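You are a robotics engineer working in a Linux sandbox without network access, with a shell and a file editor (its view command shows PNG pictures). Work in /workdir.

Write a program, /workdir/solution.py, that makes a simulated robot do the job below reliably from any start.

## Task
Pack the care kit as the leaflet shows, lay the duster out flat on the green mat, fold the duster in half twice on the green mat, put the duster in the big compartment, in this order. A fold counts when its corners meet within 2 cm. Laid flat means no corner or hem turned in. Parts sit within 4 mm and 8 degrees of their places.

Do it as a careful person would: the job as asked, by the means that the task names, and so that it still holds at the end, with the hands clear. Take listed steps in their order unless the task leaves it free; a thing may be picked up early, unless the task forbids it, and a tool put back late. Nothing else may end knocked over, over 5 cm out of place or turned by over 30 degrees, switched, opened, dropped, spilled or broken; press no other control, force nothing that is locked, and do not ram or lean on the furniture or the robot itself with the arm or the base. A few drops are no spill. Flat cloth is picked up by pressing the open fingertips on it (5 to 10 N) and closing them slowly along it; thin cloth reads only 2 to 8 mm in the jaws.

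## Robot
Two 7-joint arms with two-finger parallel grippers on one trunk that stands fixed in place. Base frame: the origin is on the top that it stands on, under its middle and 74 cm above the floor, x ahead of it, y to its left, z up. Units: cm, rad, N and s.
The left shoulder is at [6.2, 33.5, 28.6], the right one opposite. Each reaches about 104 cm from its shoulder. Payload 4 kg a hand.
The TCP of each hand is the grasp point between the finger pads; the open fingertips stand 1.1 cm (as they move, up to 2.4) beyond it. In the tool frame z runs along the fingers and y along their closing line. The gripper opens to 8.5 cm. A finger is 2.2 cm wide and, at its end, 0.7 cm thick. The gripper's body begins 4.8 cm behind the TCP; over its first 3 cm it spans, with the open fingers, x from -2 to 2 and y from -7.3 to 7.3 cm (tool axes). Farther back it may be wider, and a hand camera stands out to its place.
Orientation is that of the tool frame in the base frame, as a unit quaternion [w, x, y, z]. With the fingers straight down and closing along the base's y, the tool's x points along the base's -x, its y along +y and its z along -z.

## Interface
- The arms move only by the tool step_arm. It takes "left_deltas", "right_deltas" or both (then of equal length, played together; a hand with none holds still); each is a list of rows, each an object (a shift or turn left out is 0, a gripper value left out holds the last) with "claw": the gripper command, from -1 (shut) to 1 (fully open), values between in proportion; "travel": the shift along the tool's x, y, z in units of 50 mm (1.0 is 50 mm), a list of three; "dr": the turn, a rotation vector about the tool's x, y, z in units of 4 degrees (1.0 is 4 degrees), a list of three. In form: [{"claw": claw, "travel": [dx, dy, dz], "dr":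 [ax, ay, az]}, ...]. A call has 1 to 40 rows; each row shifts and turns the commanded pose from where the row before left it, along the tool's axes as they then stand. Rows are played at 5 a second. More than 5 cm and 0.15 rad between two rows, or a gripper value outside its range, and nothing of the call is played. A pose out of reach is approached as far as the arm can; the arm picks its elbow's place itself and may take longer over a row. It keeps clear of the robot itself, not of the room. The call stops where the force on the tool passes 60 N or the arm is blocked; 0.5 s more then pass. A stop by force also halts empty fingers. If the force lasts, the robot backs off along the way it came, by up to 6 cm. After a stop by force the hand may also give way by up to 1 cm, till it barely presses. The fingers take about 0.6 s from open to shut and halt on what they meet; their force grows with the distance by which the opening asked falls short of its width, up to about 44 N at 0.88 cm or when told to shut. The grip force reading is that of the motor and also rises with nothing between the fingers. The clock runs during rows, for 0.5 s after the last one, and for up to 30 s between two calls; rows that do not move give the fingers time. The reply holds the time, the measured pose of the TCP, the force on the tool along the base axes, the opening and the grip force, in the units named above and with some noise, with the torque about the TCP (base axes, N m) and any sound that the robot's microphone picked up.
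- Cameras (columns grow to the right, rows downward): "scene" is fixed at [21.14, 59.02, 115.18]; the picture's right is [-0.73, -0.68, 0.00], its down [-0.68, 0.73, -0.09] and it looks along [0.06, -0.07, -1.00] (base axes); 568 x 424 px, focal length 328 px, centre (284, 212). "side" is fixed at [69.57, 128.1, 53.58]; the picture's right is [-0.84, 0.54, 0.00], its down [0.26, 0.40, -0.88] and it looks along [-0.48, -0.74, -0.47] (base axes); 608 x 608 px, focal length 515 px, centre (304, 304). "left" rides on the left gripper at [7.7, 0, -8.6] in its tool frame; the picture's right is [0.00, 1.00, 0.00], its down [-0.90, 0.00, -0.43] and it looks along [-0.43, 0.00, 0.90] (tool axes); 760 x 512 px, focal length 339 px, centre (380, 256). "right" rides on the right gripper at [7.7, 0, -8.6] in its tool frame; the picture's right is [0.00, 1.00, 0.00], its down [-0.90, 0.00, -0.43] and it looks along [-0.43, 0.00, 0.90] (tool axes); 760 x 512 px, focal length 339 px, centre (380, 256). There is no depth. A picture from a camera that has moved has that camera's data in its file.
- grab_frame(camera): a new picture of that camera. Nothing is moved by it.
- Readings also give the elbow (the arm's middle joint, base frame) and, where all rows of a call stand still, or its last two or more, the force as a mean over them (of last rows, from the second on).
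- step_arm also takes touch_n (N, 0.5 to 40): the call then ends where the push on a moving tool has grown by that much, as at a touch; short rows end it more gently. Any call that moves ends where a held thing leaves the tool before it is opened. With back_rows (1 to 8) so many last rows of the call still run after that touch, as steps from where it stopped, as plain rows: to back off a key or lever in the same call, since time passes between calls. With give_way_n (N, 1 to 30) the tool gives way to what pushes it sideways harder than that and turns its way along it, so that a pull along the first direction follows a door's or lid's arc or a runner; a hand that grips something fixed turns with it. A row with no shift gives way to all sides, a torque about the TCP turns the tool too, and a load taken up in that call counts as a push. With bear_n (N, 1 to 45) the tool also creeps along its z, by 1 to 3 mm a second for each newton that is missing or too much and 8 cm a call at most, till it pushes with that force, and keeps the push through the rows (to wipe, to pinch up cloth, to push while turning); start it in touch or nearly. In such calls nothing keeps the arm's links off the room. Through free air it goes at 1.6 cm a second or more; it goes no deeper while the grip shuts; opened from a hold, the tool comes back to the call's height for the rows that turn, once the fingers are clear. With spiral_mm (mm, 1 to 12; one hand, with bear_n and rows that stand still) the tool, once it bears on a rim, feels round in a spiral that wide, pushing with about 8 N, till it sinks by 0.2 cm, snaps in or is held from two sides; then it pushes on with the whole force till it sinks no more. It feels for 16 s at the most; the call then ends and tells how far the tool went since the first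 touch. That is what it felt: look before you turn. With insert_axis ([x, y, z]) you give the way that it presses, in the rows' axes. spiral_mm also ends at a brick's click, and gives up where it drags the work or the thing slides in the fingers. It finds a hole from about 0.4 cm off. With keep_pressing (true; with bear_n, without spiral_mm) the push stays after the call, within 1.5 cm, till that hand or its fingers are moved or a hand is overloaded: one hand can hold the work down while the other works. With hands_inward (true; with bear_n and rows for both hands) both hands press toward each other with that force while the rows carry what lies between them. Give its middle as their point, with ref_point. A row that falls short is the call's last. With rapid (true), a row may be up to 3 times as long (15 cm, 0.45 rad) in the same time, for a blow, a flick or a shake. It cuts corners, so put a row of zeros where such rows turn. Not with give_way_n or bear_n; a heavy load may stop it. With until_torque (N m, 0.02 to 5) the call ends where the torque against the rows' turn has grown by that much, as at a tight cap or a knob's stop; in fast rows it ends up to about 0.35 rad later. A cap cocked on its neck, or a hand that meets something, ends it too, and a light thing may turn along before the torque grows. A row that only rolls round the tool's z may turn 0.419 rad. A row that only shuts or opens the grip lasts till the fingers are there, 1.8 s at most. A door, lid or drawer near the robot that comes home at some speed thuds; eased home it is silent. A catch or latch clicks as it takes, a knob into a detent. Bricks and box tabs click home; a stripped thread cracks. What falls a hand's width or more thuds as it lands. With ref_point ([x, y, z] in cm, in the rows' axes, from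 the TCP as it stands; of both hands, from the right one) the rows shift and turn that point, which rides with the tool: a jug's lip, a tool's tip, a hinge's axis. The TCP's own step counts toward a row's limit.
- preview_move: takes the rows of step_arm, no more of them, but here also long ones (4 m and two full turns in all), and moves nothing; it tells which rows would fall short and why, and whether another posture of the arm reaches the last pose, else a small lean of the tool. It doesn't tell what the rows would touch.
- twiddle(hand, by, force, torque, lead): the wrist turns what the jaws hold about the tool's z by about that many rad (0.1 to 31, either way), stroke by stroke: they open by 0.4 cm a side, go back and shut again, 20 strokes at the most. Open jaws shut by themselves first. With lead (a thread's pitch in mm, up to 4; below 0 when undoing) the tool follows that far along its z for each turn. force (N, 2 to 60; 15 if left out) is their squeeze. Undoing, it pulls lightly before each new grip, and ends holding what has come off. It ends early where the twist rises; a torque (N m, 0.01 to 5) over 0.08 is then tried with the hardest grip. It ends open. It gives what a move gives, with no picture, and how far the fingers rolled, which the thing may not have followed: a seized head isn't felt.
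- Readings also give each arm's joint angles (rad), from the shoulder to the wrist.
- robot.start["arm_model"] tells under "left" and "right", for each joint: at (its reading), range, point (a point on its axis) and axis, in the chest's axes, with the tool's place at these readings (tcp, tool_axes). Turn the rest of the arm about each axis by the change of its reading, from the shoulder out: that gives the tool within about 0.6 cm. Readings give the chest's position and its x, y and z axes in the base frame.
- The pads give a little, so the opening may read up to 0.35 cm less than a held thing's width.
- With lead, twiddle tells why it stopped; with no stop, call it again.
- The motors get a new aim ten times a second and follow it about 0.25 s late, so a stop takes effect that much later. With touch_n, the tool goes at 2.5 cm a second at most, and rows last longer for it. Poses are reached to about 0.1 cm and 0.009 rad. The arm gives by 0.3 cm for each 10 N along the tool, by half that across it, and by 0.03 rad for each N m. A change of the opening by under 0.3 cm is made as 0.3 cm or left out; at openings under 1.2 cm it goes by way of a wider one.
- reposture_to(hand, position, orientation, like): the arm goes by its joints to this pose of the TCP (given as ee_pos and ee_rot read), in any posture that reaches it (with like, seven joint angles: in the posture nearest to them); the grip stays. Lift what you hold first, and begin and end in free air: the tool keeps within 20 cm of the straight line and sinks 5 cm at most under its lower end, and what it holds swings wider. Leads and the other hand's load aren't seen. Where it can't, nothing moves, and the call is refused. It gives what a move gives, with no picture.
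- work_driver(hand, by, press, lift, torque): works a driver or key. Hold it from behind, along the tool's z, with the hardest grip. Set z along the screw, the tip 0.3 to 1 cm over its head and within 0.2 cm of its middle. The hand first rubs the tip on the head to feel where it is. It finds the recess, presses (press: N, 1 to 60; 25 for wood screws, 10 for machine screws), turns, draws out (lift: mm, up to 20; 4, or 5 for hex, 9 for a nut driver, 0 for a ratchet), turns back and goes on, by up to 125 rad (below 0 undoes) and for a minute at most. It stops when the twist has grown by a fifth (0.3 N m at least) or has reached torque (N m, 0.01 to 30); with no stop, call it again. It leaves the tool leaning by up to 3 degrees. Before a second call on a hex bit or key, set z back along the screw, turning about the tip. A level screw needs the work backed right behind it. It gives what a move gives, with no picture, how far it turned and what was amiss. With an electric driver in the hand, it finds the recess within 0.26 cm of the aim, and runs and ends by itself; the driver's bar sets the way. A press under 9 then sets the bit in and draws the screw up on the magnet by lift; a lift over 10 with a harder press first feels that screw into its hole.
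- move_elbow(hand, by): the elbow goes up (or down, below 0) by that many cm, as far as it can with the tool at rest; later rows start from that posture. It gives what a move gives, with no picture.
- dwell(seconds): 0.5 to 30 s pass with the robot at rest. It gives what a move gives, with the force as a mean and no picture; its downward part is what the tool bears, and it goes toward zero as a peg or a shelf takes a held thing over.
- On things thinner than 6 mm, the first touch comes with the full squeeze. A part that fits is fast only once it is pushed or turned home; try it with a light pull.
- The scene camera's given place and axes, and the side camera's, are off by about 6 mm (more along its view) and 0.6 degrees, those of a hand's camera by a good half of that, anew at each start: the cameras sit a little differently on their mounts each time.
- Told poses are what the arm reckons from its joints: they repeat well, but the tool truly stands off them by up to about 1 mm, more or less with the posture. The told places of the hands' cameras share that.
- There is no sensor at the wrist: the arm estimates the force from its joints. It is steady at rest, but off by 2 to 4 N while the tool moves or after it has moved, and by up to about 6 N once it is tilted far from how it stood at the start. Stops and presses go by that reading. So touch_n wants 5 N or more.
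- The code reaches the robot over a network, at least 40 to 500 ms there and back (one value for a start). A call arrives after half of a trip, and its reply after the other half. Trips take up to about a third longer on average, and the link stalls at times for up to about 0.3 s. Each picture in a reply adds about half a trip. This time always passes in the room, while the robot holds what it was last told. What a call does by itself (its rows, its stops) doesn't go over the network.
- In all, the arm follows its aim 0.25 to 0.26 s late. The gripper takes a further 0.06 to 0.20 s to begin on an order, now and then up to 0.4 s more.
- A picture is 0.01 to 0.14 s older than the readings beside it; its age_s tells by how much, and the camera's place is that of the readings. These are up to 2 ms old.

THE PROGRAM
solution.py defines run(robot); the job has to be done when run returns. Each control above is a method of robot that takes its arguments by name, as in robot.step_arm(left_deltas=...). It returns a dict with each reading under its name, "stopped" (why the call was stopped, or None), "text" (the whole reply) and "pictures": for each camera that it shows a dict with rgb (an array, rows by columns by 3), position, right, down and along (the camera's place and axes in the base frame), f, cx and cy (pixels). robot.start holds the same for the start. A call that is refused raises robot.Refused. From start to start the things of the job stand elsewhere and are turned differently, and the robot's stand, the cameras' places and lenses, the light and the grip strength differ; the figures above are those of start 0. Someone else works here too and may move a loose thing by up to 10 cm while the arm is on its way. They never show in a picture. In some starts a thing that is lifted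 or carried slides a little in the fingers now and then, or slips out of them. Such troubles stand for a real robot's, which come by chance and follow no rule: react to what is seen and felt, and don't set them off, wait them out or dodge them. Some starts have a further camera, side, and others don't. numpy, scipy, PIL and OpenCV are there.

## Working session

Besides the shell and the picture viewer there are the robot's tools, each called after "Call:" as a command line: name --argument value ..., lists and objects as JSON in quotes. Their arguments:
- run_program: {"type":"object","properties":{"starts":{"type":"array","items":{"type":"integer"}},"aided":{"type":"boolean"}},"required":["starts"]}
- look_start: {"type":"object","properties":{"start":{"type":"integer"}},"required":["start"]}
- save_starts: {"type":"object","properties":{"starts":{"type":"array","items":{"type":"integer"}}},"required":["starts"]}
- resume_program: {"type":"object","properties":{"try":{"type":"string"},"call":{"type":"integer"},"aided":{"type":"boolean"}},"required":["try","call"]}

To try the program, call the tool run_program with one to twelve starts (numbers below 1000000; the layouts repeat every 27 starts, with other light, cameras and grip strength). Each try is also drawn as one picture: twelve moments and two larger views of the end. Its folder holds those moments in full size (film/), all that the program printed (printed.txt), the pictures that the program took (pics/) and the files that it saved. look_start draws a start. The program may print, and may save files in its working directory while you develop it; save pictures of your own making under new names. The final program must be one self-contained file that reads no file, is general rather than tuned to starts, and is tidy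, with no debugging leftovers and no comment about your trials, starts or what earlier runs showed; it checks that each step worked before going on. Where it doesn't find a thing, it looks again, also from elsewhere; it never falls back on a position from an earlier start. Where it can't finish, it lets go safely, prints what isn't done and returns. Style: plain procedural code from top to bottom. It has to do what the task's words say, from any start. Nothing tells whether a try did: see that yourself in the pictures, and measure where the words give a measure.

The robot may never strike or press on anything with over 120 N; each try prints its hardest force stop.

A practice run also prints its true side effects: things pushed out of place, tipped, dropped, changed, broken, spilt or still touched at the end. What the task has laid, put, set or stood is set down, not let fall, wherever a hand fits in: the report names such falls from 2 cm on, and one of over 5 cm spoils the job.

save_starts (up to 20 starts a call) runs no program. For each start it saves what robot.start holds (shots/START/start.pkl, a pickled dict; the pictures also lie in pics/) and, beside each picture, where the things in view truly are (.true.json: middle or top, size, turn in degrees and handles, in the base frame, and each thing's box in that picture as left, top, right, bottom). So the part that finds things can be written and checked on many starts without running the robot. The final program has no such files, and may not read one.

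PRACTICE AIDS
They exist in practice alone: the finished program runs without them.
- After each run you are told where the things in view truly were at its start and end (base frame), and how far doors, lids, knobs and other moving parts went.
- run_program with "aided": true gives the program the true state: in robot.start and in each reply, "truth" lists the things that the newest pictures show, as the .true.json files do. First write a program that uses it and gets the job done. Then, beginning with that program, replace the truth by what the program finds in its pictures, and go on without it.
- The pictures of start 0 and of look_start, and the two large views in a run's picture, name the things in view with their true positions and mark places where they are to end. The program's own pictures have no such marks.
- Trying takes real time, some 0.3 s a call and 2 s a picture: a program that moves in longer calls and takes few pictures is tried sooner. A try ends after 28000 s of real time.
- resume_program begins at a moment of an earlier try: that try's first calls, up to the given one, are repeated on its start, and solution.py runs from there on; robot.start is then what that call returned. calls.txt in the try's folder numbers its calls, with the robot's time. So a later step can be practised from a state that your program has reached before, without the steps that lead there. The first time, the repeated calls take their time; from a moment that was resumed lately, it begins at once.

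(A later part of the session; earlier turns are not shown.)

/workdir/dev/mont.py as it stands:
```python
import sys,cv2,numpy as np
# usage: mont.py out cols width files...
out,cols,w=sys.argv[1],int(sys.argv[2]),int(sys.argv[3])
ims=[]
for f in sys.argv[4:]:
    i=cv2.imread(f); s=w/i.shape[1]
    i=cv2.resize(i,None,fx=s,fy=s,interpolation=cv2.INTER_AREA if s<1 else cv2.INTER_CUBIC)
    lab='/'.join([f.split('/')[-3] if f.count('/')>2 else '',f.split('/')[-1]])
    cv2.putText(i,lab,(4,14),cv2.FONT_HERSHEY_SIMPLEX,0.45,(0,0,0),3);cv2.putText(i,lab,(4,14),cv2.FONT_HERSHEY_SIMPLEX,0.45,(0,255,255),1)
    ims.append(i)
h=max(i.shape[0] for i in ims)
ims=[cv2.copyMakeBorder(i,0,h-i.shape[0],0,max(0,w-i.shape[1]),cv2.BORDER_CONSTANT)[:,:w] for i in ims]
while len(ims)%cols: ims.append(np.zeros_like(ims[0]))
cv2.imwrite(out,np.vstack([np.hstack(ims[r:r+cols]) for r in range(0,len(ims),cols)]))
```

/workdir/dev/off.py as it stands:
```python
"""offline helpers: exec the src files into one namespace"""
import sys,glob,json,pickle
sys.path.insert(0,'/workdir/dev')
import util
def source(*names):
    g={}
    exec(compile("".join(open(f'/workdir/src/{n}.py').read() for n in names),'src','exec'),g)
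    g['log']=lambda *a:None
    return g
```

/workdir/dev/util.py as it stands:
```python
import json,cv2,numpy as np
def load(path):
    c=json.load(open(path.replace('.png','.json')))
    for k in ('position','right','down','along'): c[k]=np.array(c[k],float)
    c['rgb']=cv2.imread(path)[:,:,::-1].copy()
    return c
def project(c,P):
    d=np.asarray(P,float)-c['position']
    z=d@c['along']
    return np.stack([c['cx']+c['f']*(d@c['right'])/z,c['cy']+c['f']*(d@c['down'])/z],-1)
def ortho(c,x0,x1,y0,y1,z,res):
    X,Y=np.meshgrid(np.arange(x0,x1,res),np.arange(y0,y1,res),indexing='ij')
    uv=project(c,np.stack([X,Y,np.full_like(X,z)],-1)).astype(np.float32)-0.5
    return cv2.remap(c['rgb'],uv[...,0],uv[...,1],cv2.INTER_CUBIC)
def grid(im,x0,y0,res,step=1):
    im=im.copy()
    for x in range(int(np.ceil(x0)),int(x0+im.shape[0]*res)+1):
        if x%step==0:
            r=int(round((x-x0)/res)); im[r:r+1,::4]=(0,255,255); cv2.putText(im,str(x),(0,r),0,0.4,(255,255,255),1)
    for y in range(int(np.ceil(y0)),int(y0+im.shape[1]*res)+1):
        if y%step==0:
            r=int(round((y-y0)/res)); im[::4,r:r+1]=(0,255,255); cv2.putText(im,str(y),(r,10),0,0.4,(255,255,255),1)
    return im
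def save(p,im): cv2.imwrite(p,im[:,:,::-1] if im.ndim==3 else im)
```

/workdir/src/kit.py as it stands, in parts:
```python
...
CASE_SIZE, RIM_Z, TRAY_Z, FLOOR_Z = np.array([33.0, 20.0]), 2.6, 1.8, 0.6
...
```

Call:
run_program --starts '[0,2,7,10,11,18,19,22]' --aided true

```text
start 0: the program ran to its end; ended at 75 s after 51 calls; force stops 0; side effects: none; picture: runs/010_start0/film.png
truly, at the start (base frame, cm): string wax stick middle [28.0, 85.3, 3.2], turned -8.0 degrees; cleaner bottle middle [1.6, 77.1, 4.3], turned 76.0 degrees; lemon oil bottle middle [5.7, 88.6, 3.8], turned -151.0 degrees; pick tin middle [-1.1, 87.2, 1.5], turned -167.0 degrees; steel slide middle [13.3, 87.4, 2.8], turned 107.0 degrees; fret eraser middle [22.0, 91.4, 1.4], turned -10.0 degrees; string winder middle [34.8, 89.4, 1.1], turned -178.0 degrees; duster middle [21.5, 14.2, 2.2], its own corners [[13.5, 9.9, 0.7], [17.9, 16.8, 0.1], [26.8, 22.1, 0.1], [19.4, 5.5, 0.1]], 19% lying open; green mat top [22.7, 43.0, 0.2], turned 90.0 degrees; big compartment top [30.2, 72.5, 0.6], turned 90.0 degrees; folded teal t-shirt middle [25.0, -12.5, 3.1], turned 91.0 degrees; folded teal t-shirt middle [24.7, -12.9, 1.0], turned 89.0 degrees; care case middle [23.7, 72.5, 1.3], turned 90.0 degrees
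truly, at the end (base frame, cm): string wax stick middle [28.0, 85.3, 3.2], turned -8.0 degrees; cleaner bottle middle [1.6, 77.1, 4.3], turned 76.0 degrees; lemon oil bottle middle [5.7, 88.6, 3.8], turned -151.0 degrees; pick tin middle [-1.1, 87.2, 1.5], turned -167.0 degrees; steel slide middle [13.3, 87.4, 2.8], turned 107.0 degrees; fret eraser middle [16.7, 70.4, 2.0], turned -90.0 degrees; string winder middle [34.8, 89.4, 1.1], turned -178.0 degrees; duster middle [21.5, 14.2, 2.2], its own corners [[13.5, 9.9, 0.7], [17.9, 16.8, 0.1], [26.8, 22.1, 0.1], [19.4, 5.5, 0.1]], 19% lying open; green mat top [22.7, 43.0, 0.2], turned 90.0 degrees; big compartment top [30.2, 72.5, 0.6], turned 90.0 degrees; leaflet middle [-12.7, 60.4, 13.3], turned 90.0 degrees; care case middle [23.7, 72.5, 1.3], turned 90.0 degrees; folded teal t-shirt middle [25.0, -12.5, 3.1], turned 91.0 degrees; folded teal t-shirt middle [24.7, -12.9, 1.0], turned 89.0 degrees
Not done: the string winder is not in its pocket

start 2: the program ran to its end; ended at 87 s after 45 calls; force stops 0; side effects: none; picture: runs/010_start2/film.png
truly, at the start (base frame, cm): string wax stick middle [37.8, 91.0, 3.2], turned 4.0 degrees; cleaner bottle middle [-3.2, 95.6, 4.3], turned 31.0 degrees; lemon oil bottle middle [18.8, 93.0, 3.8], turned 83.0 degrees; pick tin middle [12.0, 92.4, 1.5], turned 27.0 degrees; steel slide middle [24.1, 97.7, 2.8], turned -95.0 degrees; fret eraser middle [8.5, 99.2, 1.4], turned -104.0 degrees; string winder middle [32.9, 99.2, 1.1], turned 172.0 degrees; duster middle [26.6, 16.5, 2.2], its own corners [[18.0, 14.0, 0.1], [21.7, 19.1, 0.1], [30.4, 24.4, 1.1], [27.4, 4.6, 0.1]], 20% lying open; green mat top [17.7, 48.0, 0.2], turned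 90.0 degrees; big compartment top [25.2, 77.5, 0.6], turned 90.0 degrees; care case middle [18.7, 77.5, 1.3], turned 90.0 degrees; folded teal t-shirt middle [20.0, -7.5, 3.1], turned 91.0 degrees; leaflet middle [-13.9, 59.7, 13.3], turned 85.0 degrees; folded teal t-shirt middle [19.7, -7.9, 1.0], turned 89.0 degrees
truly, at the end (base frame, cm): string wax stick middle [37.8, 91.0, 3.2], turned 4.0 degrees; cleaner bottle middle [-3.2, 95.6, 4.3], turned 31.0 degrees; lemon oil bottle middle [18.8, 93.0, 3.8], turned 83.0 degrees; pick tin middle [12.0, 92.4, 1.5], turned 27.0 degrees; steel slide middle [24.1, 97.7, 2.8], turned -95.0 degrees; fret eraser middle [11.7, 75.1, 2.0], turned -90.0 degrees; string winder middle [32.9, 99.2, 1.1], turned 172.0 degrees; duster middle [26.6, 16.5, 2.2], its own corners [[18.0, 14.0, 0.1], [21.7, 19.1, 0.1], [30.4, 24.4, 1.1], [27.4, 4.6, 0.1]], 20% lying open; green mat top [17.7, 48.0, 0.2], turned 90.0 degrees; big compartment top [25.2, 77.4, 0.6], turned 90.0 degrees; folded teal t-shirt middle [20.0, -7.5, 3.1], turned 91.0 degrees; folded teal t-shirt middle [19.7, -7.9, 1.0], turned 89.0 degrees; leaflet middle [-13.9, 59.7, 13.3], turned 85.0 degrees; care case middle [18.7, 77.4, 1.3], turned 90.0 degrees
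Not done: the string winder is not in its pocket

start 7: the program ran to its end; ended at 65 s after 41 calls; force stops 0; side effects: none; picture: runs/010_start7/film.png
truly, at the start (base frame, cm): string wax stick middle [19.3, 90.3, 3.2], turned -130.0 degrees; cleaner bottle middle [3.8, 83.5, 4.3], turned 11.0 degrees; lemon oil bottle middle [13.9, 89.2, 3.8], turned 61.0 degrees; pick tin middle [18.0, 82.9, 1.5], turned -179.0 degrees; steel slide middle [43.8, 76.6, 2.8], turned -18.0 degrees; fret eraser middle [24.4, 81.5, 1.4], turned 139.0 degrees; string winder middle [38.0, 88.0, 1.1], turned 66.0 degrees; duster middle [26.1, 9.9, 2.3], its own corners [[17.6, 5.2, 0.8], [20.7, 10.3, 0.1], [28.3, 19.4, 0.1], [27.3, 2.5, 0.1]], 20% lying open; green mat top [22.7, 38.0, 0.2], turned 90.0 degrees; big compartment top [30.2, 67.5, 0.6], turned 90.0 degrees; leaflet middle [-10.9, 62.1, 13.3], turned 88.0 degrees; folded teal t-shirt middle [25.0, -17.5, 3.1], turned 91.0 degrees; folded teal t-shirt middle [24.7, -17.9, 1.0], turned 89.0 degrees; care case middle [23.7, 67.5, 1.3], turned 90.0 degrees
truly, at the end (base frame, cm): string wax stick middle [19.3, 90.3, 3.2], turned -130.0 degrees; cleaner bottle middle [3.8, 83.5, 4.3], turned 11.0 degrees; lemon oil bottle middle [13.9, 89.2, 3.8], turned 61.0 degrees; pick tin middle [18.0, 82.9, 1.5], turned -179.0 degrees; steel slide middle [43.8, 76.6, 2.8], turned -18.0 degrees; fret eraser middle [16.6, 65.4, 2.0], turned 90.0 degrees; string winder middle [38.0, 88.0, 1.1], turned 66.0 degrees; duster middle [26.1, 9.9, 2.3], its own corners [[17.6, 5.2, 0.8], [20.7, 10.3, 0.1], [28.3, 19.4, 0.1], [27.3, 2.5, 0.1]], 20% lying open; green mat top [22.7, 38.0, 0.2], turned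 90.0 degrees; big compartment top [30.2, 67.5, 0.6], turned 90.0 degrees; care case middle [23.7, 67.5, 1.3], turned 90.0 degrees; folded teal t-shirt middle [25.0, -17.5, 3.1], turned 91.0 degrees; folded teal t-shirt middle [24.7, -17.9, 1.0], turned 89.0 degrees
Not done: the string winder is not in its pocket

start 10: the program ran to its end; ended at 96 s after 49 calls; force stops 0; side effects: none; picture: runs/010_start10/film.png
truly, at the start (base frame, cm): string wax stick middle [12.9, 86.5, 3.2], turned -92.0 degrees; cleaner bottle middle [39.5, 96.8, 4.3], turned 110.0 degrees; lemon oil bottle middle [19.2, 94.9, 3.8], turned -176.0 degrees; pick tin middle [13.5, 93.7, 1.5], turned 80.0 degrees; steel slide middle [25.5, 90.2, 2.8], turned -110.0 degrees; fret eraser middle [19.2, 86.5, 1.4], turned -8.0 degrees; string winder middle [34.9, 88.8, 1.1], turned -12.0 degrees; duster middle [31.1, 11.2, 2.1], its own corners [[24.4, 4.8, 0.9], [27.1, 12.9, 0.1], [30.2, 21.0, 0.1], [34.7, 2.0, 0.1]], 20% lying open; green mat top [22.7, 43.0, 0.2], turned 90.0 degrees; big compartment top [30.2, 72.5, 0.6], turned 90.0 degrees; leaflet middle [-9.9, 74.4, 13.3], turned 96.0 degrees; folded teal t-shirt middle [25.0, -12.5, 3.1], turned 91.0 degrees; care case middle [23.7, 72.5, 1.3], turned 90.0 degrees; folded teal t-shirt middle [24.7, -12.9, 1.0], turned 89.0 degrees
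truly, at the end (base frame, cm): string wax stick middle [12.9, 86.5, 3.2], turned -92.0 degrees; cleaner bottle middle [39.5, 96.8, 4.3], turned 110.0 degrees; lemon oil bottle middle [19.2, 94.9, 3.8], turned -176.0 degrees; pick tin middle [13.5, 93.7, 1.5], turned 80.0 degrees; steel slide middle [25.5, 90.2, 2.8], turned -110.0 degrees; fret eraser middle [16.8, 70.3, 2.0], turned -89.0 degrees; string winder middle [17.4, 77.7, 2.3], turned 88.0 degrees; duster middle [31.1, 11.2, 2.1], its own corners [[24.4, 4.8, 0.9], [27.1, 12.9, 0.1], [30.2, 21.0, 0.1], [34.7, 2.0, 0.1]], 20% lying open; green mat top [22.7, 43.0, 0.2], turned 90.0 degrees; big compartment top [30.4, 72.6, 0.6], turned 90.0 degrees; folded teal t-shirt middle [25.0, -12.5, 3.1], turned 91.0 degrees; folded teal t-shirt middle [24.7, -12.9, 1.0], turned 89.0 degrees; care case middle [23.9, 72.6, 1.3], turned 90.0 degrees
Not done: the string winder is not in its pocket

start 11: the program ran to its end; ended at 100 s after 54 calls; force stops 0; side effects: none; picture: runs/010_start11/film.png
truly, at the start (base frame, cm): string wax stick middle [38.0, 96.3, 3.2], turned 149.0 degrees; cleaner bottle middle [9.3, 88.3, 4.3], turned 33.0 degrees; lemon oil bottle middle [-2.1, 94.1, 3.8], turned 171.0 degrees; pick tin middle [20.3, 94.6, 1.5], turned 175.0 degrees; steel slide middle [23.3, 87.9, 2.8], turned 96.0 degrees; fret eraser middle [31.2, 89.2, 1.4], turned 142.0 degrees; string winder middle [40.0, 90.5, 1.1], turned 9.0 degrees; duster middle [28.5, 12.7, 2.2], its own corners [[20.2, 13.6, 0.9], [24.8, 14.5, 0.1], [32.2, 20.8, 0.1], [26.7, 3.7, 0.1]], 19% lying open; green mat top [22.7, 43.0, 0.2], turned 90.0 degrees; big compartment top [30.2, 72.5, 0.6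], turned 90.0 degrees; leaflet middle [-10.0, 65.5, 13.3], turned 96.0 degrees; care case middle [23.7, 72.5, 1.3], turned 90.0 degrees; folded teal t-shirt middle [25.0, -12.5, 3.1], turned 91.0 degrees; folded teal t-shirt middle [24.7, -12.9, 1.0], turned 89.0 degrees
truly, at the end (base frame, cm): string wax stick middle [38.0, 96.3, 3.2], turned 149.0 degrees; cleaner bottle middle [9.3, 88.3, 4.3], turned 33.0 degrees; lemon oil bottle middle [-2.1, 94.1, 3.8], turned 171.0 degrees; pick tin middle [20.3, 94.6, 1.5], turned 175.0 degrees; steel slide middle [23.3, 87.9, 2.8], turned 96.0 degrees; fret eraser middle [16.7, 70.5, 2.0], turned 90.0 degrees; string winder middle [17.2, 78.0, 2.3], turned 88.0 degrees; duster middle [28.5, 12.7, 2.2], its own corners [[20.2, 13.6, 0.9], [24.8, 14.5, 0.1], [32.2, 20.8, 0.1], [26.7, 3.7, 0.1]], 19% lying open; green mat top [22.7, 43.0, 0.2], turned 90.0 degrees; big compartment top [30.3, 72.6, 0.6], turned 90.0 degrees; care case middle [23.8, 72.6, 1.3], turned 90.0 degrees; leaflet middle [-10.0, 65.5, 13.3], turned 96.0 degrees; folded teal t-shirt middle [25.0, -12.5, 3.1], turned 91.0 degrees; folded teal t-shirt middle [24.7, -12.9, 1.0], turned 89.0 degrees
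Not done: the string winder is not in its pocket

start 18: the program ran to its end; ended at 68 s after 42 calls; force stops 0; side effects: none; picture: runs/010_start18/film.png
truly, at the start (base frame, cm): string wax stick middle [18.9, 95.3, 3.2], turned 161.0 degrees; cleaner bottle middle [22.6, 87.5, 4.3], turned -144.0 degrees; lemon oil bottle middle [38.5, 92.3, 3.8], turned -163.0 degrees; pick tin middle [1.2, 90.6, 1.5], turned -65.0 degrees; steel slide middle [3.6, 74.3, 2.8], turned 118.0 degrees; fret eraser middle [16.2, 89.7, 1.4], turned 55.0 degrees; string winder middle [30.8, 91.6, 1.1], turned 80.0 degrees; duster middle [23.4, 13.4, 2.2], its own corners [[16.0, 8.2, 0.6], [19.5, 15.3, 0.1], [25.9, 21.5, 0.1], [26.5, 3.8, 0.1]], 21% lying open; green mat top [22.7, 43.0, 0.2], turned 90.0 degrees; big compartment top [30.2, 72.5, 0.6], turned 90.0 degrees; leaflet middle [-11.0, 63.1, 13.3], turned 85.0 degrees; folded teal t-shirt middle [25.0, -12.5, 3.1], turned 91.0 degrees; folded teal t-shirt middle [24.7, -12.9, 1.0], turned 89.0 degrees; care case middle [23.7, 72.5, 1.3], turned 90.0 degrees
truly, at the end (base frame, cm): string wax stick middle [18.9, 95.3, 3.2], turned 161.0 degrees; cleaner bottle middle [22.6, 87.5, 4.3], turned -144.0 degrees; lemon oil bottle middle [38.5, 92.3, 3.8], turned -163.0 degrees; pick tin middle [1.2, 90.6, 1.5], turned -65.0 degrees; steel slide middle [3.6, 74.3, 2.8], turned 118.0 degrees; fret eraser middle [16.8, 70.3, 2.0], turned 89.0 degrees; string winder middle [30.8, 91.6, 1.1], turned 80.0 degrees; duster middle [23.4, 13.4, 2.2], its own corners [[16.0, 8.2, 0.6], [19.5, 15.3, 0.1], [25.9, 21.5, 0.1], [26.5, 3.8, 0.1]], 21% lying open; green mat top [22.7, 43.0, 0.2], turned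 90.0 degrees; big compartment top [30.2, 72.5, 0.6], turned 90.0 degrees; care case middle [23.7, 72.5, 1.3], turned 90.0 degrees; folded teal t-shirt middle [25.0, -12.5, 3.1], turned 91.0 degrees; folded teal t-shirt middle [24.7, -12.9, 1.0], turned 89.0 degrees
Not done: the string winder is not in its pocket

start 19: the program ran to its end; ended at 103 s after 52 calls; force stops 0; side effects: none; picture: runs/010_start19/film.png
truly, at the start (base frame, cm): string wax stick middle [41.1, 98.5, 3.2], turned 50.0 degrees; cleaner bottle middle [16.6, 86.4, 4.3], turned -81.0 degrees; lemon oil bottle middle [-0.1, 92.2, 3.8], turned -72.0 degrees; pick tin middle [18.0, 94.1, 1.5], turned 180.0 degrees; steel slide middle [23.0, 88.0, 2.8], turned -20.0 degrees; fret eraser middle [29.9, 93.1, 1.4], turned -157.0 degrees; string winder middle [37.7, 89.7, 1.1], turned 105.0 degrees; duster middle [30.5, 11.9, 2.1], its own corners [[23.7, 5.0, 0.9], [24.9, 13.3, 0.1], [28.4, 22.6, 0.1], [33.5, 4.5, 1.1]], 24% lying open; green mat top [22.7, 43.0, 0.2], turned 90.0 degrees; big compartment top [30.2, 72.5, 0.6], turned 90.0 degrees; folded teal t-shirt middle [25.0, -12.5, 3.1], turned 91.0 degrees; folded teal t-shirt middle [24.7, -12.9, 1.0], turned 89.0 degrees; care case middle [23.7, 72.5, 1.3], turned 90.0 degrees; leaflet middle [-10.7, 55.4, 13.3], turned 89.0 degrees
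truly, at the end (base frame, cm): string wax stick middle [41.1, 98.5, 3.2], turned 50.0 degrees; cleaner bottle middle [16.6, 86.4, 4.3], turned -81.0 degrees; lemon oil bottle middle [-0.1, 92.2, 3.8], turned -72.0 degrees; pick tin middle [18.0, 94.1, 1.5], turned 180.0 degrees; steel slide middle [23.0, 88.0, 2.8], turned -20.0 degrees; fret eraser middle [16.7, 70.3, 2.0], turned -90.0 degrees; string winder middle [37.7, 89.7, 1.1], turned 105.0 degrees; duster middle [30.5, 11.9, 2.1], its own corners [[23.7, 5.0, 0.9], [24.9, 13.3, 0.1], [28.4, 22.6, 0.1], [33.5, 4.5, 1.1]], 24% lying open; green mat top [22.7, 43.0, 0.2], turned 90.0 degrees; big compartment top [30.2, 72.5, 0.6], turned 90.0 degrees; care case middle [23.7, 72.5, 1.3], turned 90.0 degrees; folded teal t-shirt middle [25.0, -12.5, 3.1], turned 91.0 degrees; folded teal t-shirt middle [24.7, -12.9, 1.0], turned 89.0 degrees
Not done: the string winder is not in its pocket

start 22: the program ran to its end; ended at 74 s after 49 calls; force stops 0; side effects: none; picture: runs/010_start22/film.png
truly, at the start (base frame, cm): string wax stick middle [41.3, 93.3, 3.2], turned -101.0 degrees; cleaner bottle middle [2.7, 75.5, 4.3], turned -61.0 degrees; lemon oil bottle middle [34.9, 93.1, 3.8], turned 124.0 degrees; pick tin middle [4.2, 97.2, 1.5], turned 50.0 degrees; steel slide middle [34.6, 98.1, 2.8], turned 121.0 degrees; fret eraser middle [10.3, 88.2, 1.4], turned -22.0 degrees; string winder middle [20.3, 92.5, 1.1], turned -59.0 degrees; duster middle [29.6, 10.5, 2.1], its own corners [[21.5, 5.0, 1.3], [25.6, 12.3, 0.1], [32.1, 18.7, 0.1], [32.6, 2.7, 0.1]], 21% lying open; green mat top [22.7, 43.0, 0.2], turned 90.0 degrees; big compartment top [30.2, 72.5, 0.6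], turned 90.0 degrees; folded teal t-shirt middle [25.0, -12.5, 3.1], turned 91.0 degrees; leaflet middle [-11.7, 63.3, 13.3], turned 88.0 degrees; folded teal t-shirt middle [24.7, -12.9, 1.0], turned 89.0 degrees; care case middle [23.7, 72.5, 1.3], turned 90.0 degrees
truly, at the end (base frame, cm): string wax stick middle [41.3, 93.3, 3.2], turned -101.0 degrees; cleaner bottle middle [2.7, 75.5, 4.3], turned -61.0 degrees; lemon oil bottle middle [34.9, 93.1, 3.8], turned 124.0 degrees; pick tin middle [4.2, 97.2, 1.5], turned 50.0 degrees; steel slide middle [34.6, 98.1, 2.8], turned 121.0 degrees; fret eraser middle [16.8, 70.2, 2.0], turned -90.0 degrees; string winder middle [17.0, 77.6, 1.7], turned 90.0 degrees; duster middle [29.6, 10.5, 2.1], its own corners [[21.5, 5.0, 1.3], [25.6, 12.3, 0.1], [32.1, 18.7, 0.1], [32.6, 2.7, 0.1]], 21% lying open; green mat top [22.7, 43.0, 0.2], turned 90.0 degrees; big compartment top [30.2, 72.5, 0.6], turned 90.0 degrees; leaflet middle [-11.7, 63.3, 13.3], turned 88.0 degrees; care case middle [23.7, 72.5, 1.3], turned 90.0 degrees; folded teal t-shirt middle [25.0, -12.5, 3.1], turned 91.0 degrees; folded teal t-shirt middle [24.7, -12.9, 1.0], turned 89.0 degrees
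Not done: the string winder is not in its pocket
```

```bash
cd /workdir
grep -v "\] move" runs/010_start0/log.txt | grep -v "grasp\|found" | cut -c1-330 | head -24; grep -h CASE runs/010_*/log.txt; grep -h "elbow" runs/010_*/log.txt | cut -c1-260 | head -6;  grep -h "winder" runs/010_start{10,11,22}/log.txt | grep "down\|spiral\|hover\|sits\|gripped" | cut -c1-300
```

```text
[1 t1 r1] elbow left [[0.35 0.34 0.89 1.78 -0.28 1.16 -2.51] 0.00] [0.23 0.30 0.72 1.78 -0.22 1.14 -2.58] [-2.25 5.75 0.58] left hand out of reach, approached as far as the arm can: row 1
[7 t12 r14] CASE [23.71 72.51] 0.15 [0.19 0.21 0.13] [0.01 0.11 0.02] 0.90 0.98
[9 t17 r22] close look fret eraser 0.75 [[-0.01 0.17 -0.03] 0.20 0]
[12 t24 r28] gripped fret eraser 1.56 0.00 [-0.10 0.20 -1.80]
[18 t30 r35] elbow left [[-1.13 0.65 0.51 1.18 -0.30 1.39 0.04] 28.70] [-1.22 0.63 0.34 1.17 -0.20 1.37 -0.03] [-3.75 0.48 0.34] left hand out of reach, approached as far as the arm can: row 1
[20 t32 r37] close look fret eraser 0.72 [[-0.04 0.12 -0.03] 0.64 0]
[23 t40 r44] gripped fret eraser 2.33 25.70 [0.50 -0.90 0.30]
[26 t46 r52] hover fret eraser 0.50 0.53 case [0.03 0.06] held [-0.05 0.15 -0.07] [-0.53 0.15 0.92] [[0.06 0.17 -0.17] 1.35 1]
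[28 t48 r55] down fret eraser [0.07 -0.04 0.00] [-0.20 1.20 -1.60] 
[32 t52 r59] sits fret eraser 0.91 0.97 [-0.21 0.12 0.11] [[0.06 0.11 -0.03] 0.15 0]
[34 t54 r62] close look string winder 0.04 [[-34.53 -15.15 -0.03] 15.71 0]
[41 t63 r72] close look string winder 0.18 [[-35.11 -13.93 -0.03] -2.87 0]
[48 t72 r82] close look string winder 0.09 [[-34.90 -14.39 -0.03] 14.91 0]
[51 t75 r84] END
[7 t12 r14] CASE [23.71 72.51] 0.15 [0.19 0.21 0.13] [0.01 0.11 0.02] 0.90 0.98
[6 t9 r11] CASE [23.75 72.34] -0.03 [0.03 0.23 0.25] [-0.01 0.04 0.35] 0.90 0.94
[6 t10 r12] CASE [23.71 72.35] 0.03 [0.51 0.11 0.47] [-0.10 -0.35 0.03] 0.90 0.99
[6 t9 r12] CASE [23.70 72.36] -0.15 [-0.05 -0.11 0.12] [-0.17 -0.16 0.02] 0.91 0.97
[6 t11 r13] CASE [23.83 72.34] -0.06 [0.01 -0.09 0.66] [0.03 0.11 0.20] 0.91 1.05
[6 t10 r12] CASE [18.62 77.41] -0.01 [0.26 -0.19 0.64] [-0.03 -0.01 0.08] 0.91 0.86
[6 t9 r13] CASE [23.58 72.30] -0.25 [0.23 0.02 -0.52] [-0.05 -0.21 0.38] 0.90 0.93
[6 t11 r14] CASE [23.64 67.38] -0.13 [0.22 -0.04 0.22] [0.13 0.07 -0.20] 0.91 0.97
[1 t1 r1] elbow left [[0.35 0.34 0.89 1.78 -0.28 1.16 -2.51] 0.00] [0.23 0.30 0.72 1.78 -0.22 1.14 -2.58] [-2.25 5.75 0.58] left hand out of reach, approached as far as the arm can: row 1
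[18 t30 r35] elbow left [[-1.13 0.65 0.51 1.18 -0.30 1.39 0.04] 28.70] [-1.22 0.63 0.34 1.17 -0.20 1.37 -0.03] [-3.75 0.48 0.34] left hand out of reach, approached as far as the arm can: row 1
[7 t12 r15] elbow left [[-1.34 0.67 -0.39 1.26 0.26 1.26 0.94] 9.50] [-1.26 0.65 -0.24 1.27 0.16 1.24 1.01] [3.48 -1.78 0.29] left hand out of reach, approached as far as the arm can: row 1
[7 t12 r15] elbow left [[-1.44 0.73 -0.62 1.24 0.42 1.30 0.83] 8.80] [-1.30 0.67 -0.33 1.25 0.22 1.26 0.96] [4.60 -2.41 0.51] left hand out of reach, approached as far as the arm can: row 1
[7 t14 r18] elbow left [[-1.40 0.70 -0.52 1.25 0.34 1.27 0.89] 10.70] [-1.35 0.68 -0.42 1.25 0.27 1.26 0.93] [5.64 -3.10 0.94] left hand out of reach, approached as far as the arm can: row 1
[22 t44 r51] elbow left [[-1.57 0.46 -0.39 1.95 0.24 0.78 1.04] 41.10] [-1.36 0.43 -0.10 1.96 0.07 0.76 1.22] [1.90 -0.58 0.07] left hand out of reach, approached as far as the arm can: row 1
[26 t64 r75] gripped string winder 3.60 24.20 [-1.40 -0.10 0.00]
[29 t70 r84] hover string winder 0.80 0.48 case [0.17 0.06] held [0.20 0.01 0.16] [1.56 -0.07 -0.63] [[0.03 0.12 0.12] 1.01 1]
[31 t73 r87] down string winder [-0.05 -0.21 0.29] [0.00 1.40 -2.40] stopped in row 5 (left hand): the force on the tool changed by as much as was asked; the commanded pose now lies on the row's line, as far along as the tool got
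[35 t77 r92] sits string winder 0.89 0.75 [0.19 -0.14 0.69] [[-0.05 0.04 -0.63] 2.01 15]
[26 t48 r49] gripped string winder 3.64 29.40 [1.00 -0.20 1.10]
[29 t54 r58] hover string winder 0.57 0.58 case [-0.06 -0.04] held [0.02 -0.01 0.01] [-1.65 1.55 0.09] [[-0.05 0.12 -0.06] 1.98 1]
[31 t57 r61] down string winder [0.08 0.11 0.51] [-0.20 -0.20 0.90] stopped in row 5 (left hand): the force on the tool changed by as much as was asked; the commanded pose now lies on the row's line, as far along as the tool got
[32 t67 r75] spiral string winder [-0.01 0.35 -0.29] [-0.50 -2.20 1.50] left_mean force: [-1.79, -1.68, 7.63] | right_mean force: [-0.08, 0.26, 0.35] | the left tool went since the first touch: [-0.04, 0.26, -0.58] | stopped in row 3 (left hand): it sank and bears again, or is held from two sides; t
[36 t71 r79] sits string winder 0.89 0.75 [0.28 0.11 0.67] [[0.11 -0.15 -0.63] 1.81 15]
[26 t42 r52] gripped string winder 3.59 37.10 [2.20 -1.00 0.40]
[29 t49 r60] hover string winder 0.71 0.43 case [0.00 0.02] held [-0.10 0.04 0.15] [0.51 -0.18 -0.24] [[-0.12 0.12 0.16] 0.30 1]
[31 t52 r63] down string winder [-0.01 0.12 -0.06] [2.00 -0.10 0.30] 
[35 t55 r68] sits string winder 0.91 0.59 [0.05 -0.03 1.43] [[0.05 0.12 -0.03] -0.27 0]
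```

```bash
cd /workdir && sed -n '/close look fret/,/gripped/p' runs/010_start0/log.txt | head -6 | cut -c1-300; grep -h "found" runs/010_start{0,2,7,18,19}/log.txt | grep -v "\[\[-\?0\.[0-2][0-9] -\?0\.[0-2][0-9]" | cut -c1-120 | head -30; ls runs/010_start11/pics | grep png | tr '\n' ' '; python3 dev/mont.py /tmp/a.png 3 640 runs/010_start0/pics/0{09,14}_left.png runs/010_start0/pics/003_left.png runs/010_start11/pics/0{23,29,35}_left.png runs/010_start10/pics/0{23,29,35}_left.png
```

```text
[9 t17 r22] close look fret eraser 0.75 [[-0.01 0.17 -0.03] 0.20 0]
[9 t17 r22] grasp fret eraser [0.14 [[0 0 1.40] 0 2.40 2.00] [21.99 91.57 3.77 -1.74 -0.00 -0.00] [16.77 70.44 4.37 -3.14 -0.00 -0.00]] 2.03
[10 t18 r23] move {left: [[21.99 91.57 12.87 -1.74 0.00 0.00] [-0.02 -0.04 0.08 0.00 -0.00 0.00] [0.30 1.80 -1.60] 3.55]} None
[11 t23 r26] move {left: [[21.99 91.57 3.77 -1.74 -0.00 -0.00] [-0.07 -0.05 0.09 0.00 -0.00 0.00] [0.10 0.30 -1.70] 3.55]} None
[12 t24 r28] gripped fret eraser 1.56 0.00 [-0.10 0.20 -1.80]
[20 t32 r37] close look fret eraser 0.72 [[-0.04 0.12 -0.03] 0.64 0]
[7 t12 r16] found string winder 0.25 None
[17 t29 r33] found string winder 0.32 [[-34.50 -15.15 -0.03] 13.35 0]
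[17 t29 r33] found steel slide 0.53 [[-1.68 -14.58 -0.05]  0]
[39 t60 r68] found string winder 0.30 [[-34.21 -14.95 -0.03] 13.89 0]
[39 t60 r68] found steel slide 0.72 [[3.58 -18.51 -0.05]  0]
[46 t69 r78] found string winder 0.29 [[-34.24 -14.98 -0.03] 13.23 0]
[46 t69 r78] found steel slide 0.62 [[3.62 -18.50 -0.05]  0]
[6 t10 r12] found string winder 0.28 [[2.72 -3.27 -0.03] -1.56 0]
[29 t56 r58] found string winder 0.17 None
[29 t56 r58] found steel slide 0.59 [[-12.30 -23.80 -0.05]  0]
[31 t61 r63] found string winder 0.29 [[-36.88 -4.07 -0.03] -5.97 0]
[38 t74 r76] found string winder 0.18 None
[38 t74 r76] found steel slide 0.56 [[-12.31 -23.77 -0.05]  0]
[40 t78 r80] found string winder 0.30 [[-49.08 0.22 -0.03] 6.98 0]
[6 t11 r15] found string winder 0.26 [[-3.96 -1.73 -0.03] -2.69 0]
[29 t48 r55] found string winder 0.36 [[-3.93 -1.82 -0.03] -0.09 0]
[29 t48 r55] found steel slide 0.59 [[-27.00 -12.75 -0.05]  0]
[36 t59 r65] found string winder 0.36 [[-3.94 -1.79 -0.03] -0.79 0]
[6 t9 r12] found string winder 0.29 [[-3.26 -2.70 -0.03] -1.12 0]
[28 t46 r55] found string winder 0.12 None
[28 t46 r55] found steel slide 1.00 [[7.75 1.97 -0.05]  0]
[30 t50 r58] found string winder 0.33 [[-3.29 -2.63 -0.03] -2.68 0]
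[37 t61 r70] found string winder 0.34 [[-3.27 -2.69 -0.03] -0.11 0]
[37 t61 r70] found steel slide 1.00 [[7.76 1.98 -0.05]  0]
[6 t11 r14] found string winder 0.29 [[-1.81 -3.83 -0.03] -2.45 0]
[29 t54 r60] found string winder 0.17 None
[29 t54 r60] found steel slide 0.62 [[-24.11 4.00 -0.05]  0]
[31 t58 r65] found string winder 0.31 [[-19.41 -2.49 -0.03] -37.29 0]
[31 t58 r65] found lemon oil bottle 0.98 [[0.31 -0.05 -0.08]  0]
[38 t72 r77] found string winder 0.16 None
000_left.png 000_right.png 000_scene.png 000_side.png 002_left.png 005_left.png 007_left.png 011_left.png 019_left.png 026_left.png 029_left.png 037_left.png 046_left.png 049_left.png 051_left.png 054_left.png 060_left.png 062_left.png 065_left.png [ WARN:0@0.028] global loadsave.cpp:275 findDecoder imread_('runs/010_start0/pics/009_left.png'): can't open/read file: check file path/integrity
Traceback (most recent call last):
  File "/workdir/dev/mont.py", line 6, in <module>
    i=cv2.imread(f); s=w/i.shape[1]
                         ^^^^^^^
AttributeError: 'NoneType' object has no attribute 'shape'
```

View /tmp/a.png

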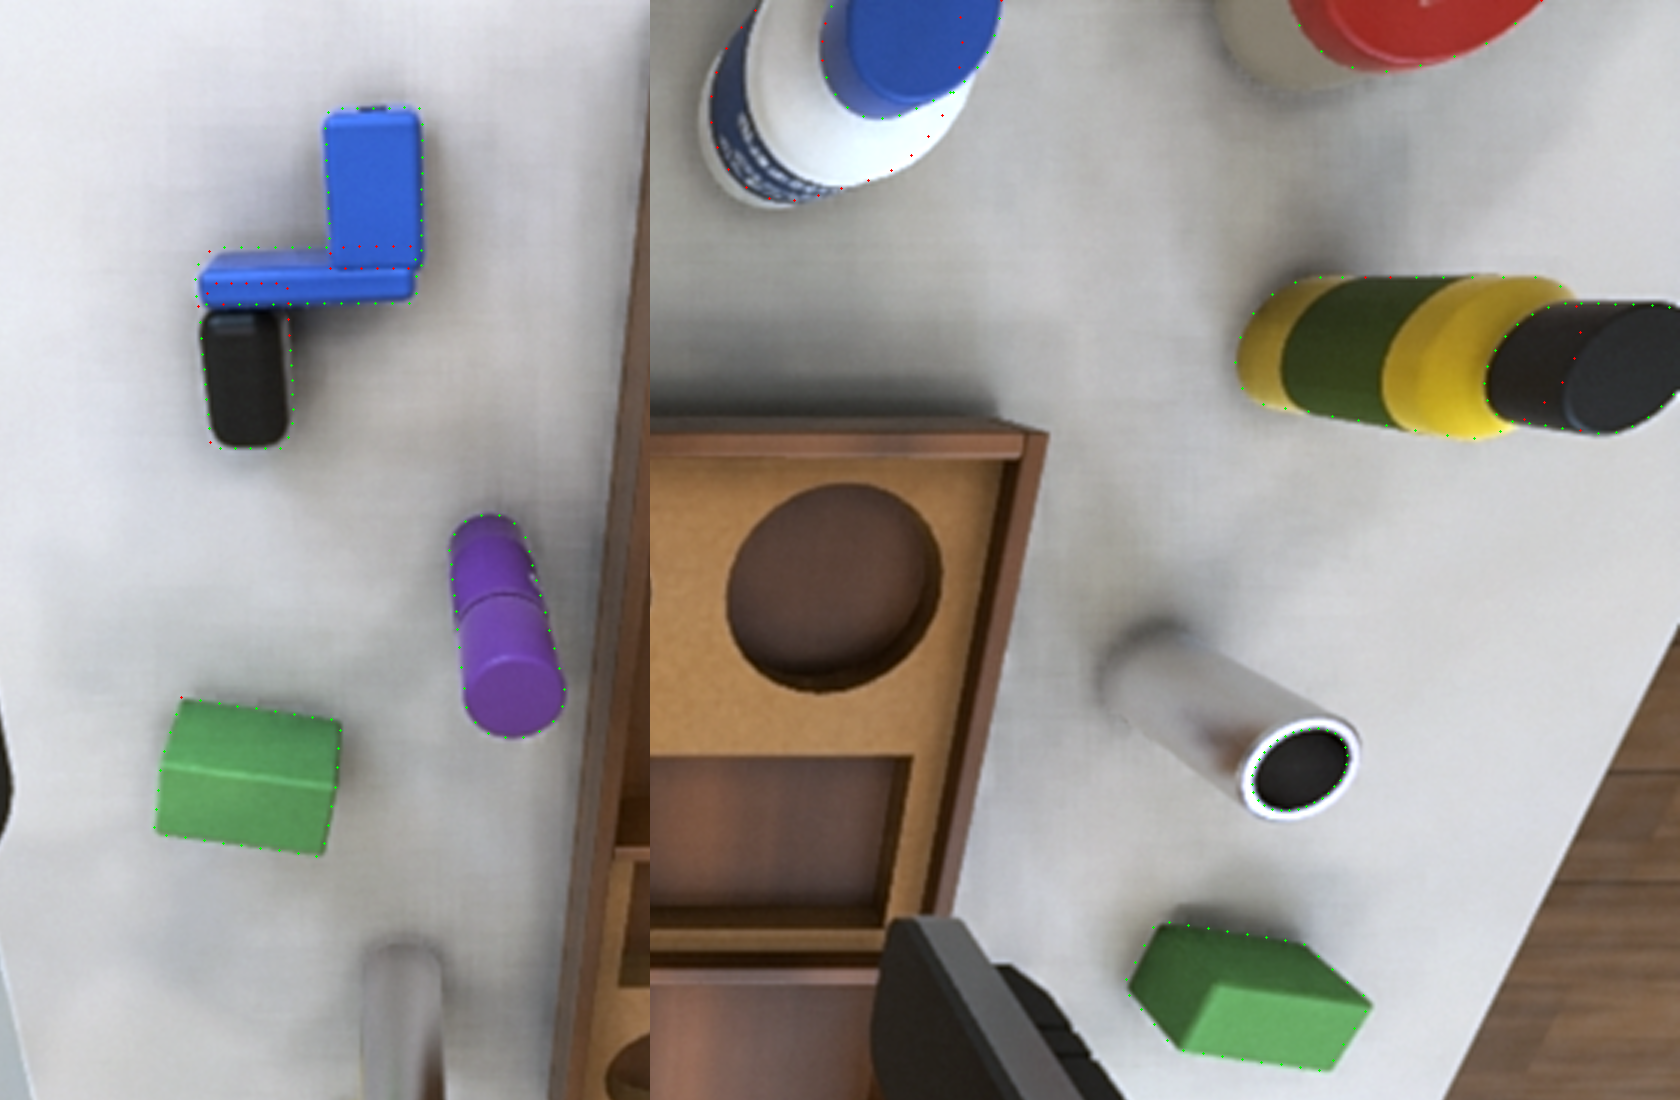

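```bash
cd /workdir && grep "grasp fret" runs/010_start0/log.txt | cut -c1-130; P(){ ls runs/$1/pics/*_left.png | grep -v /000_ | sed -n "$2"; }; python3 dev/mont.py /tmp/a.png 3 640 $(P 010_start0 '2p;4p;5p') $(P 010_start11 7,9p) $(P 010_start10 7,9p)
```

```text
[7 t12 r17] grasp fret eraser [0.14 [[0 0 1.40] 0 2.40 2.00] [22.02 91.55 3.77 -1.75 -0.00 -0.00] [16.77 70.44 4.37 -3.14 -0.00 -0
[9 t17 r22] grasp fret eraser [0.14 [[0 0 1.40] 0 2.40 2.00] [21.99 91.57 3.77 -1.74 -0.00 -0.00] [16.77 70.44 4.37 -3.14 -0.00 -0
[18 t30 r35] grasp fret eraser [0.14 [[0 0 1.40] 0 2.40 2.00] [15.13 96.81 3.77 -1.76 -0.00 -0.00] [16.77 70.44 4.37 -3.14 -0.00 -
[20 t32 r37] grasp fret eraser [0.14 [[0 0 1.40] 0 2.40 2.00] [15.16 96.82 3.77 -1.75 -0.00 -0.00] [16.77 70.44 4.37 -3.14 -0.00 -
```

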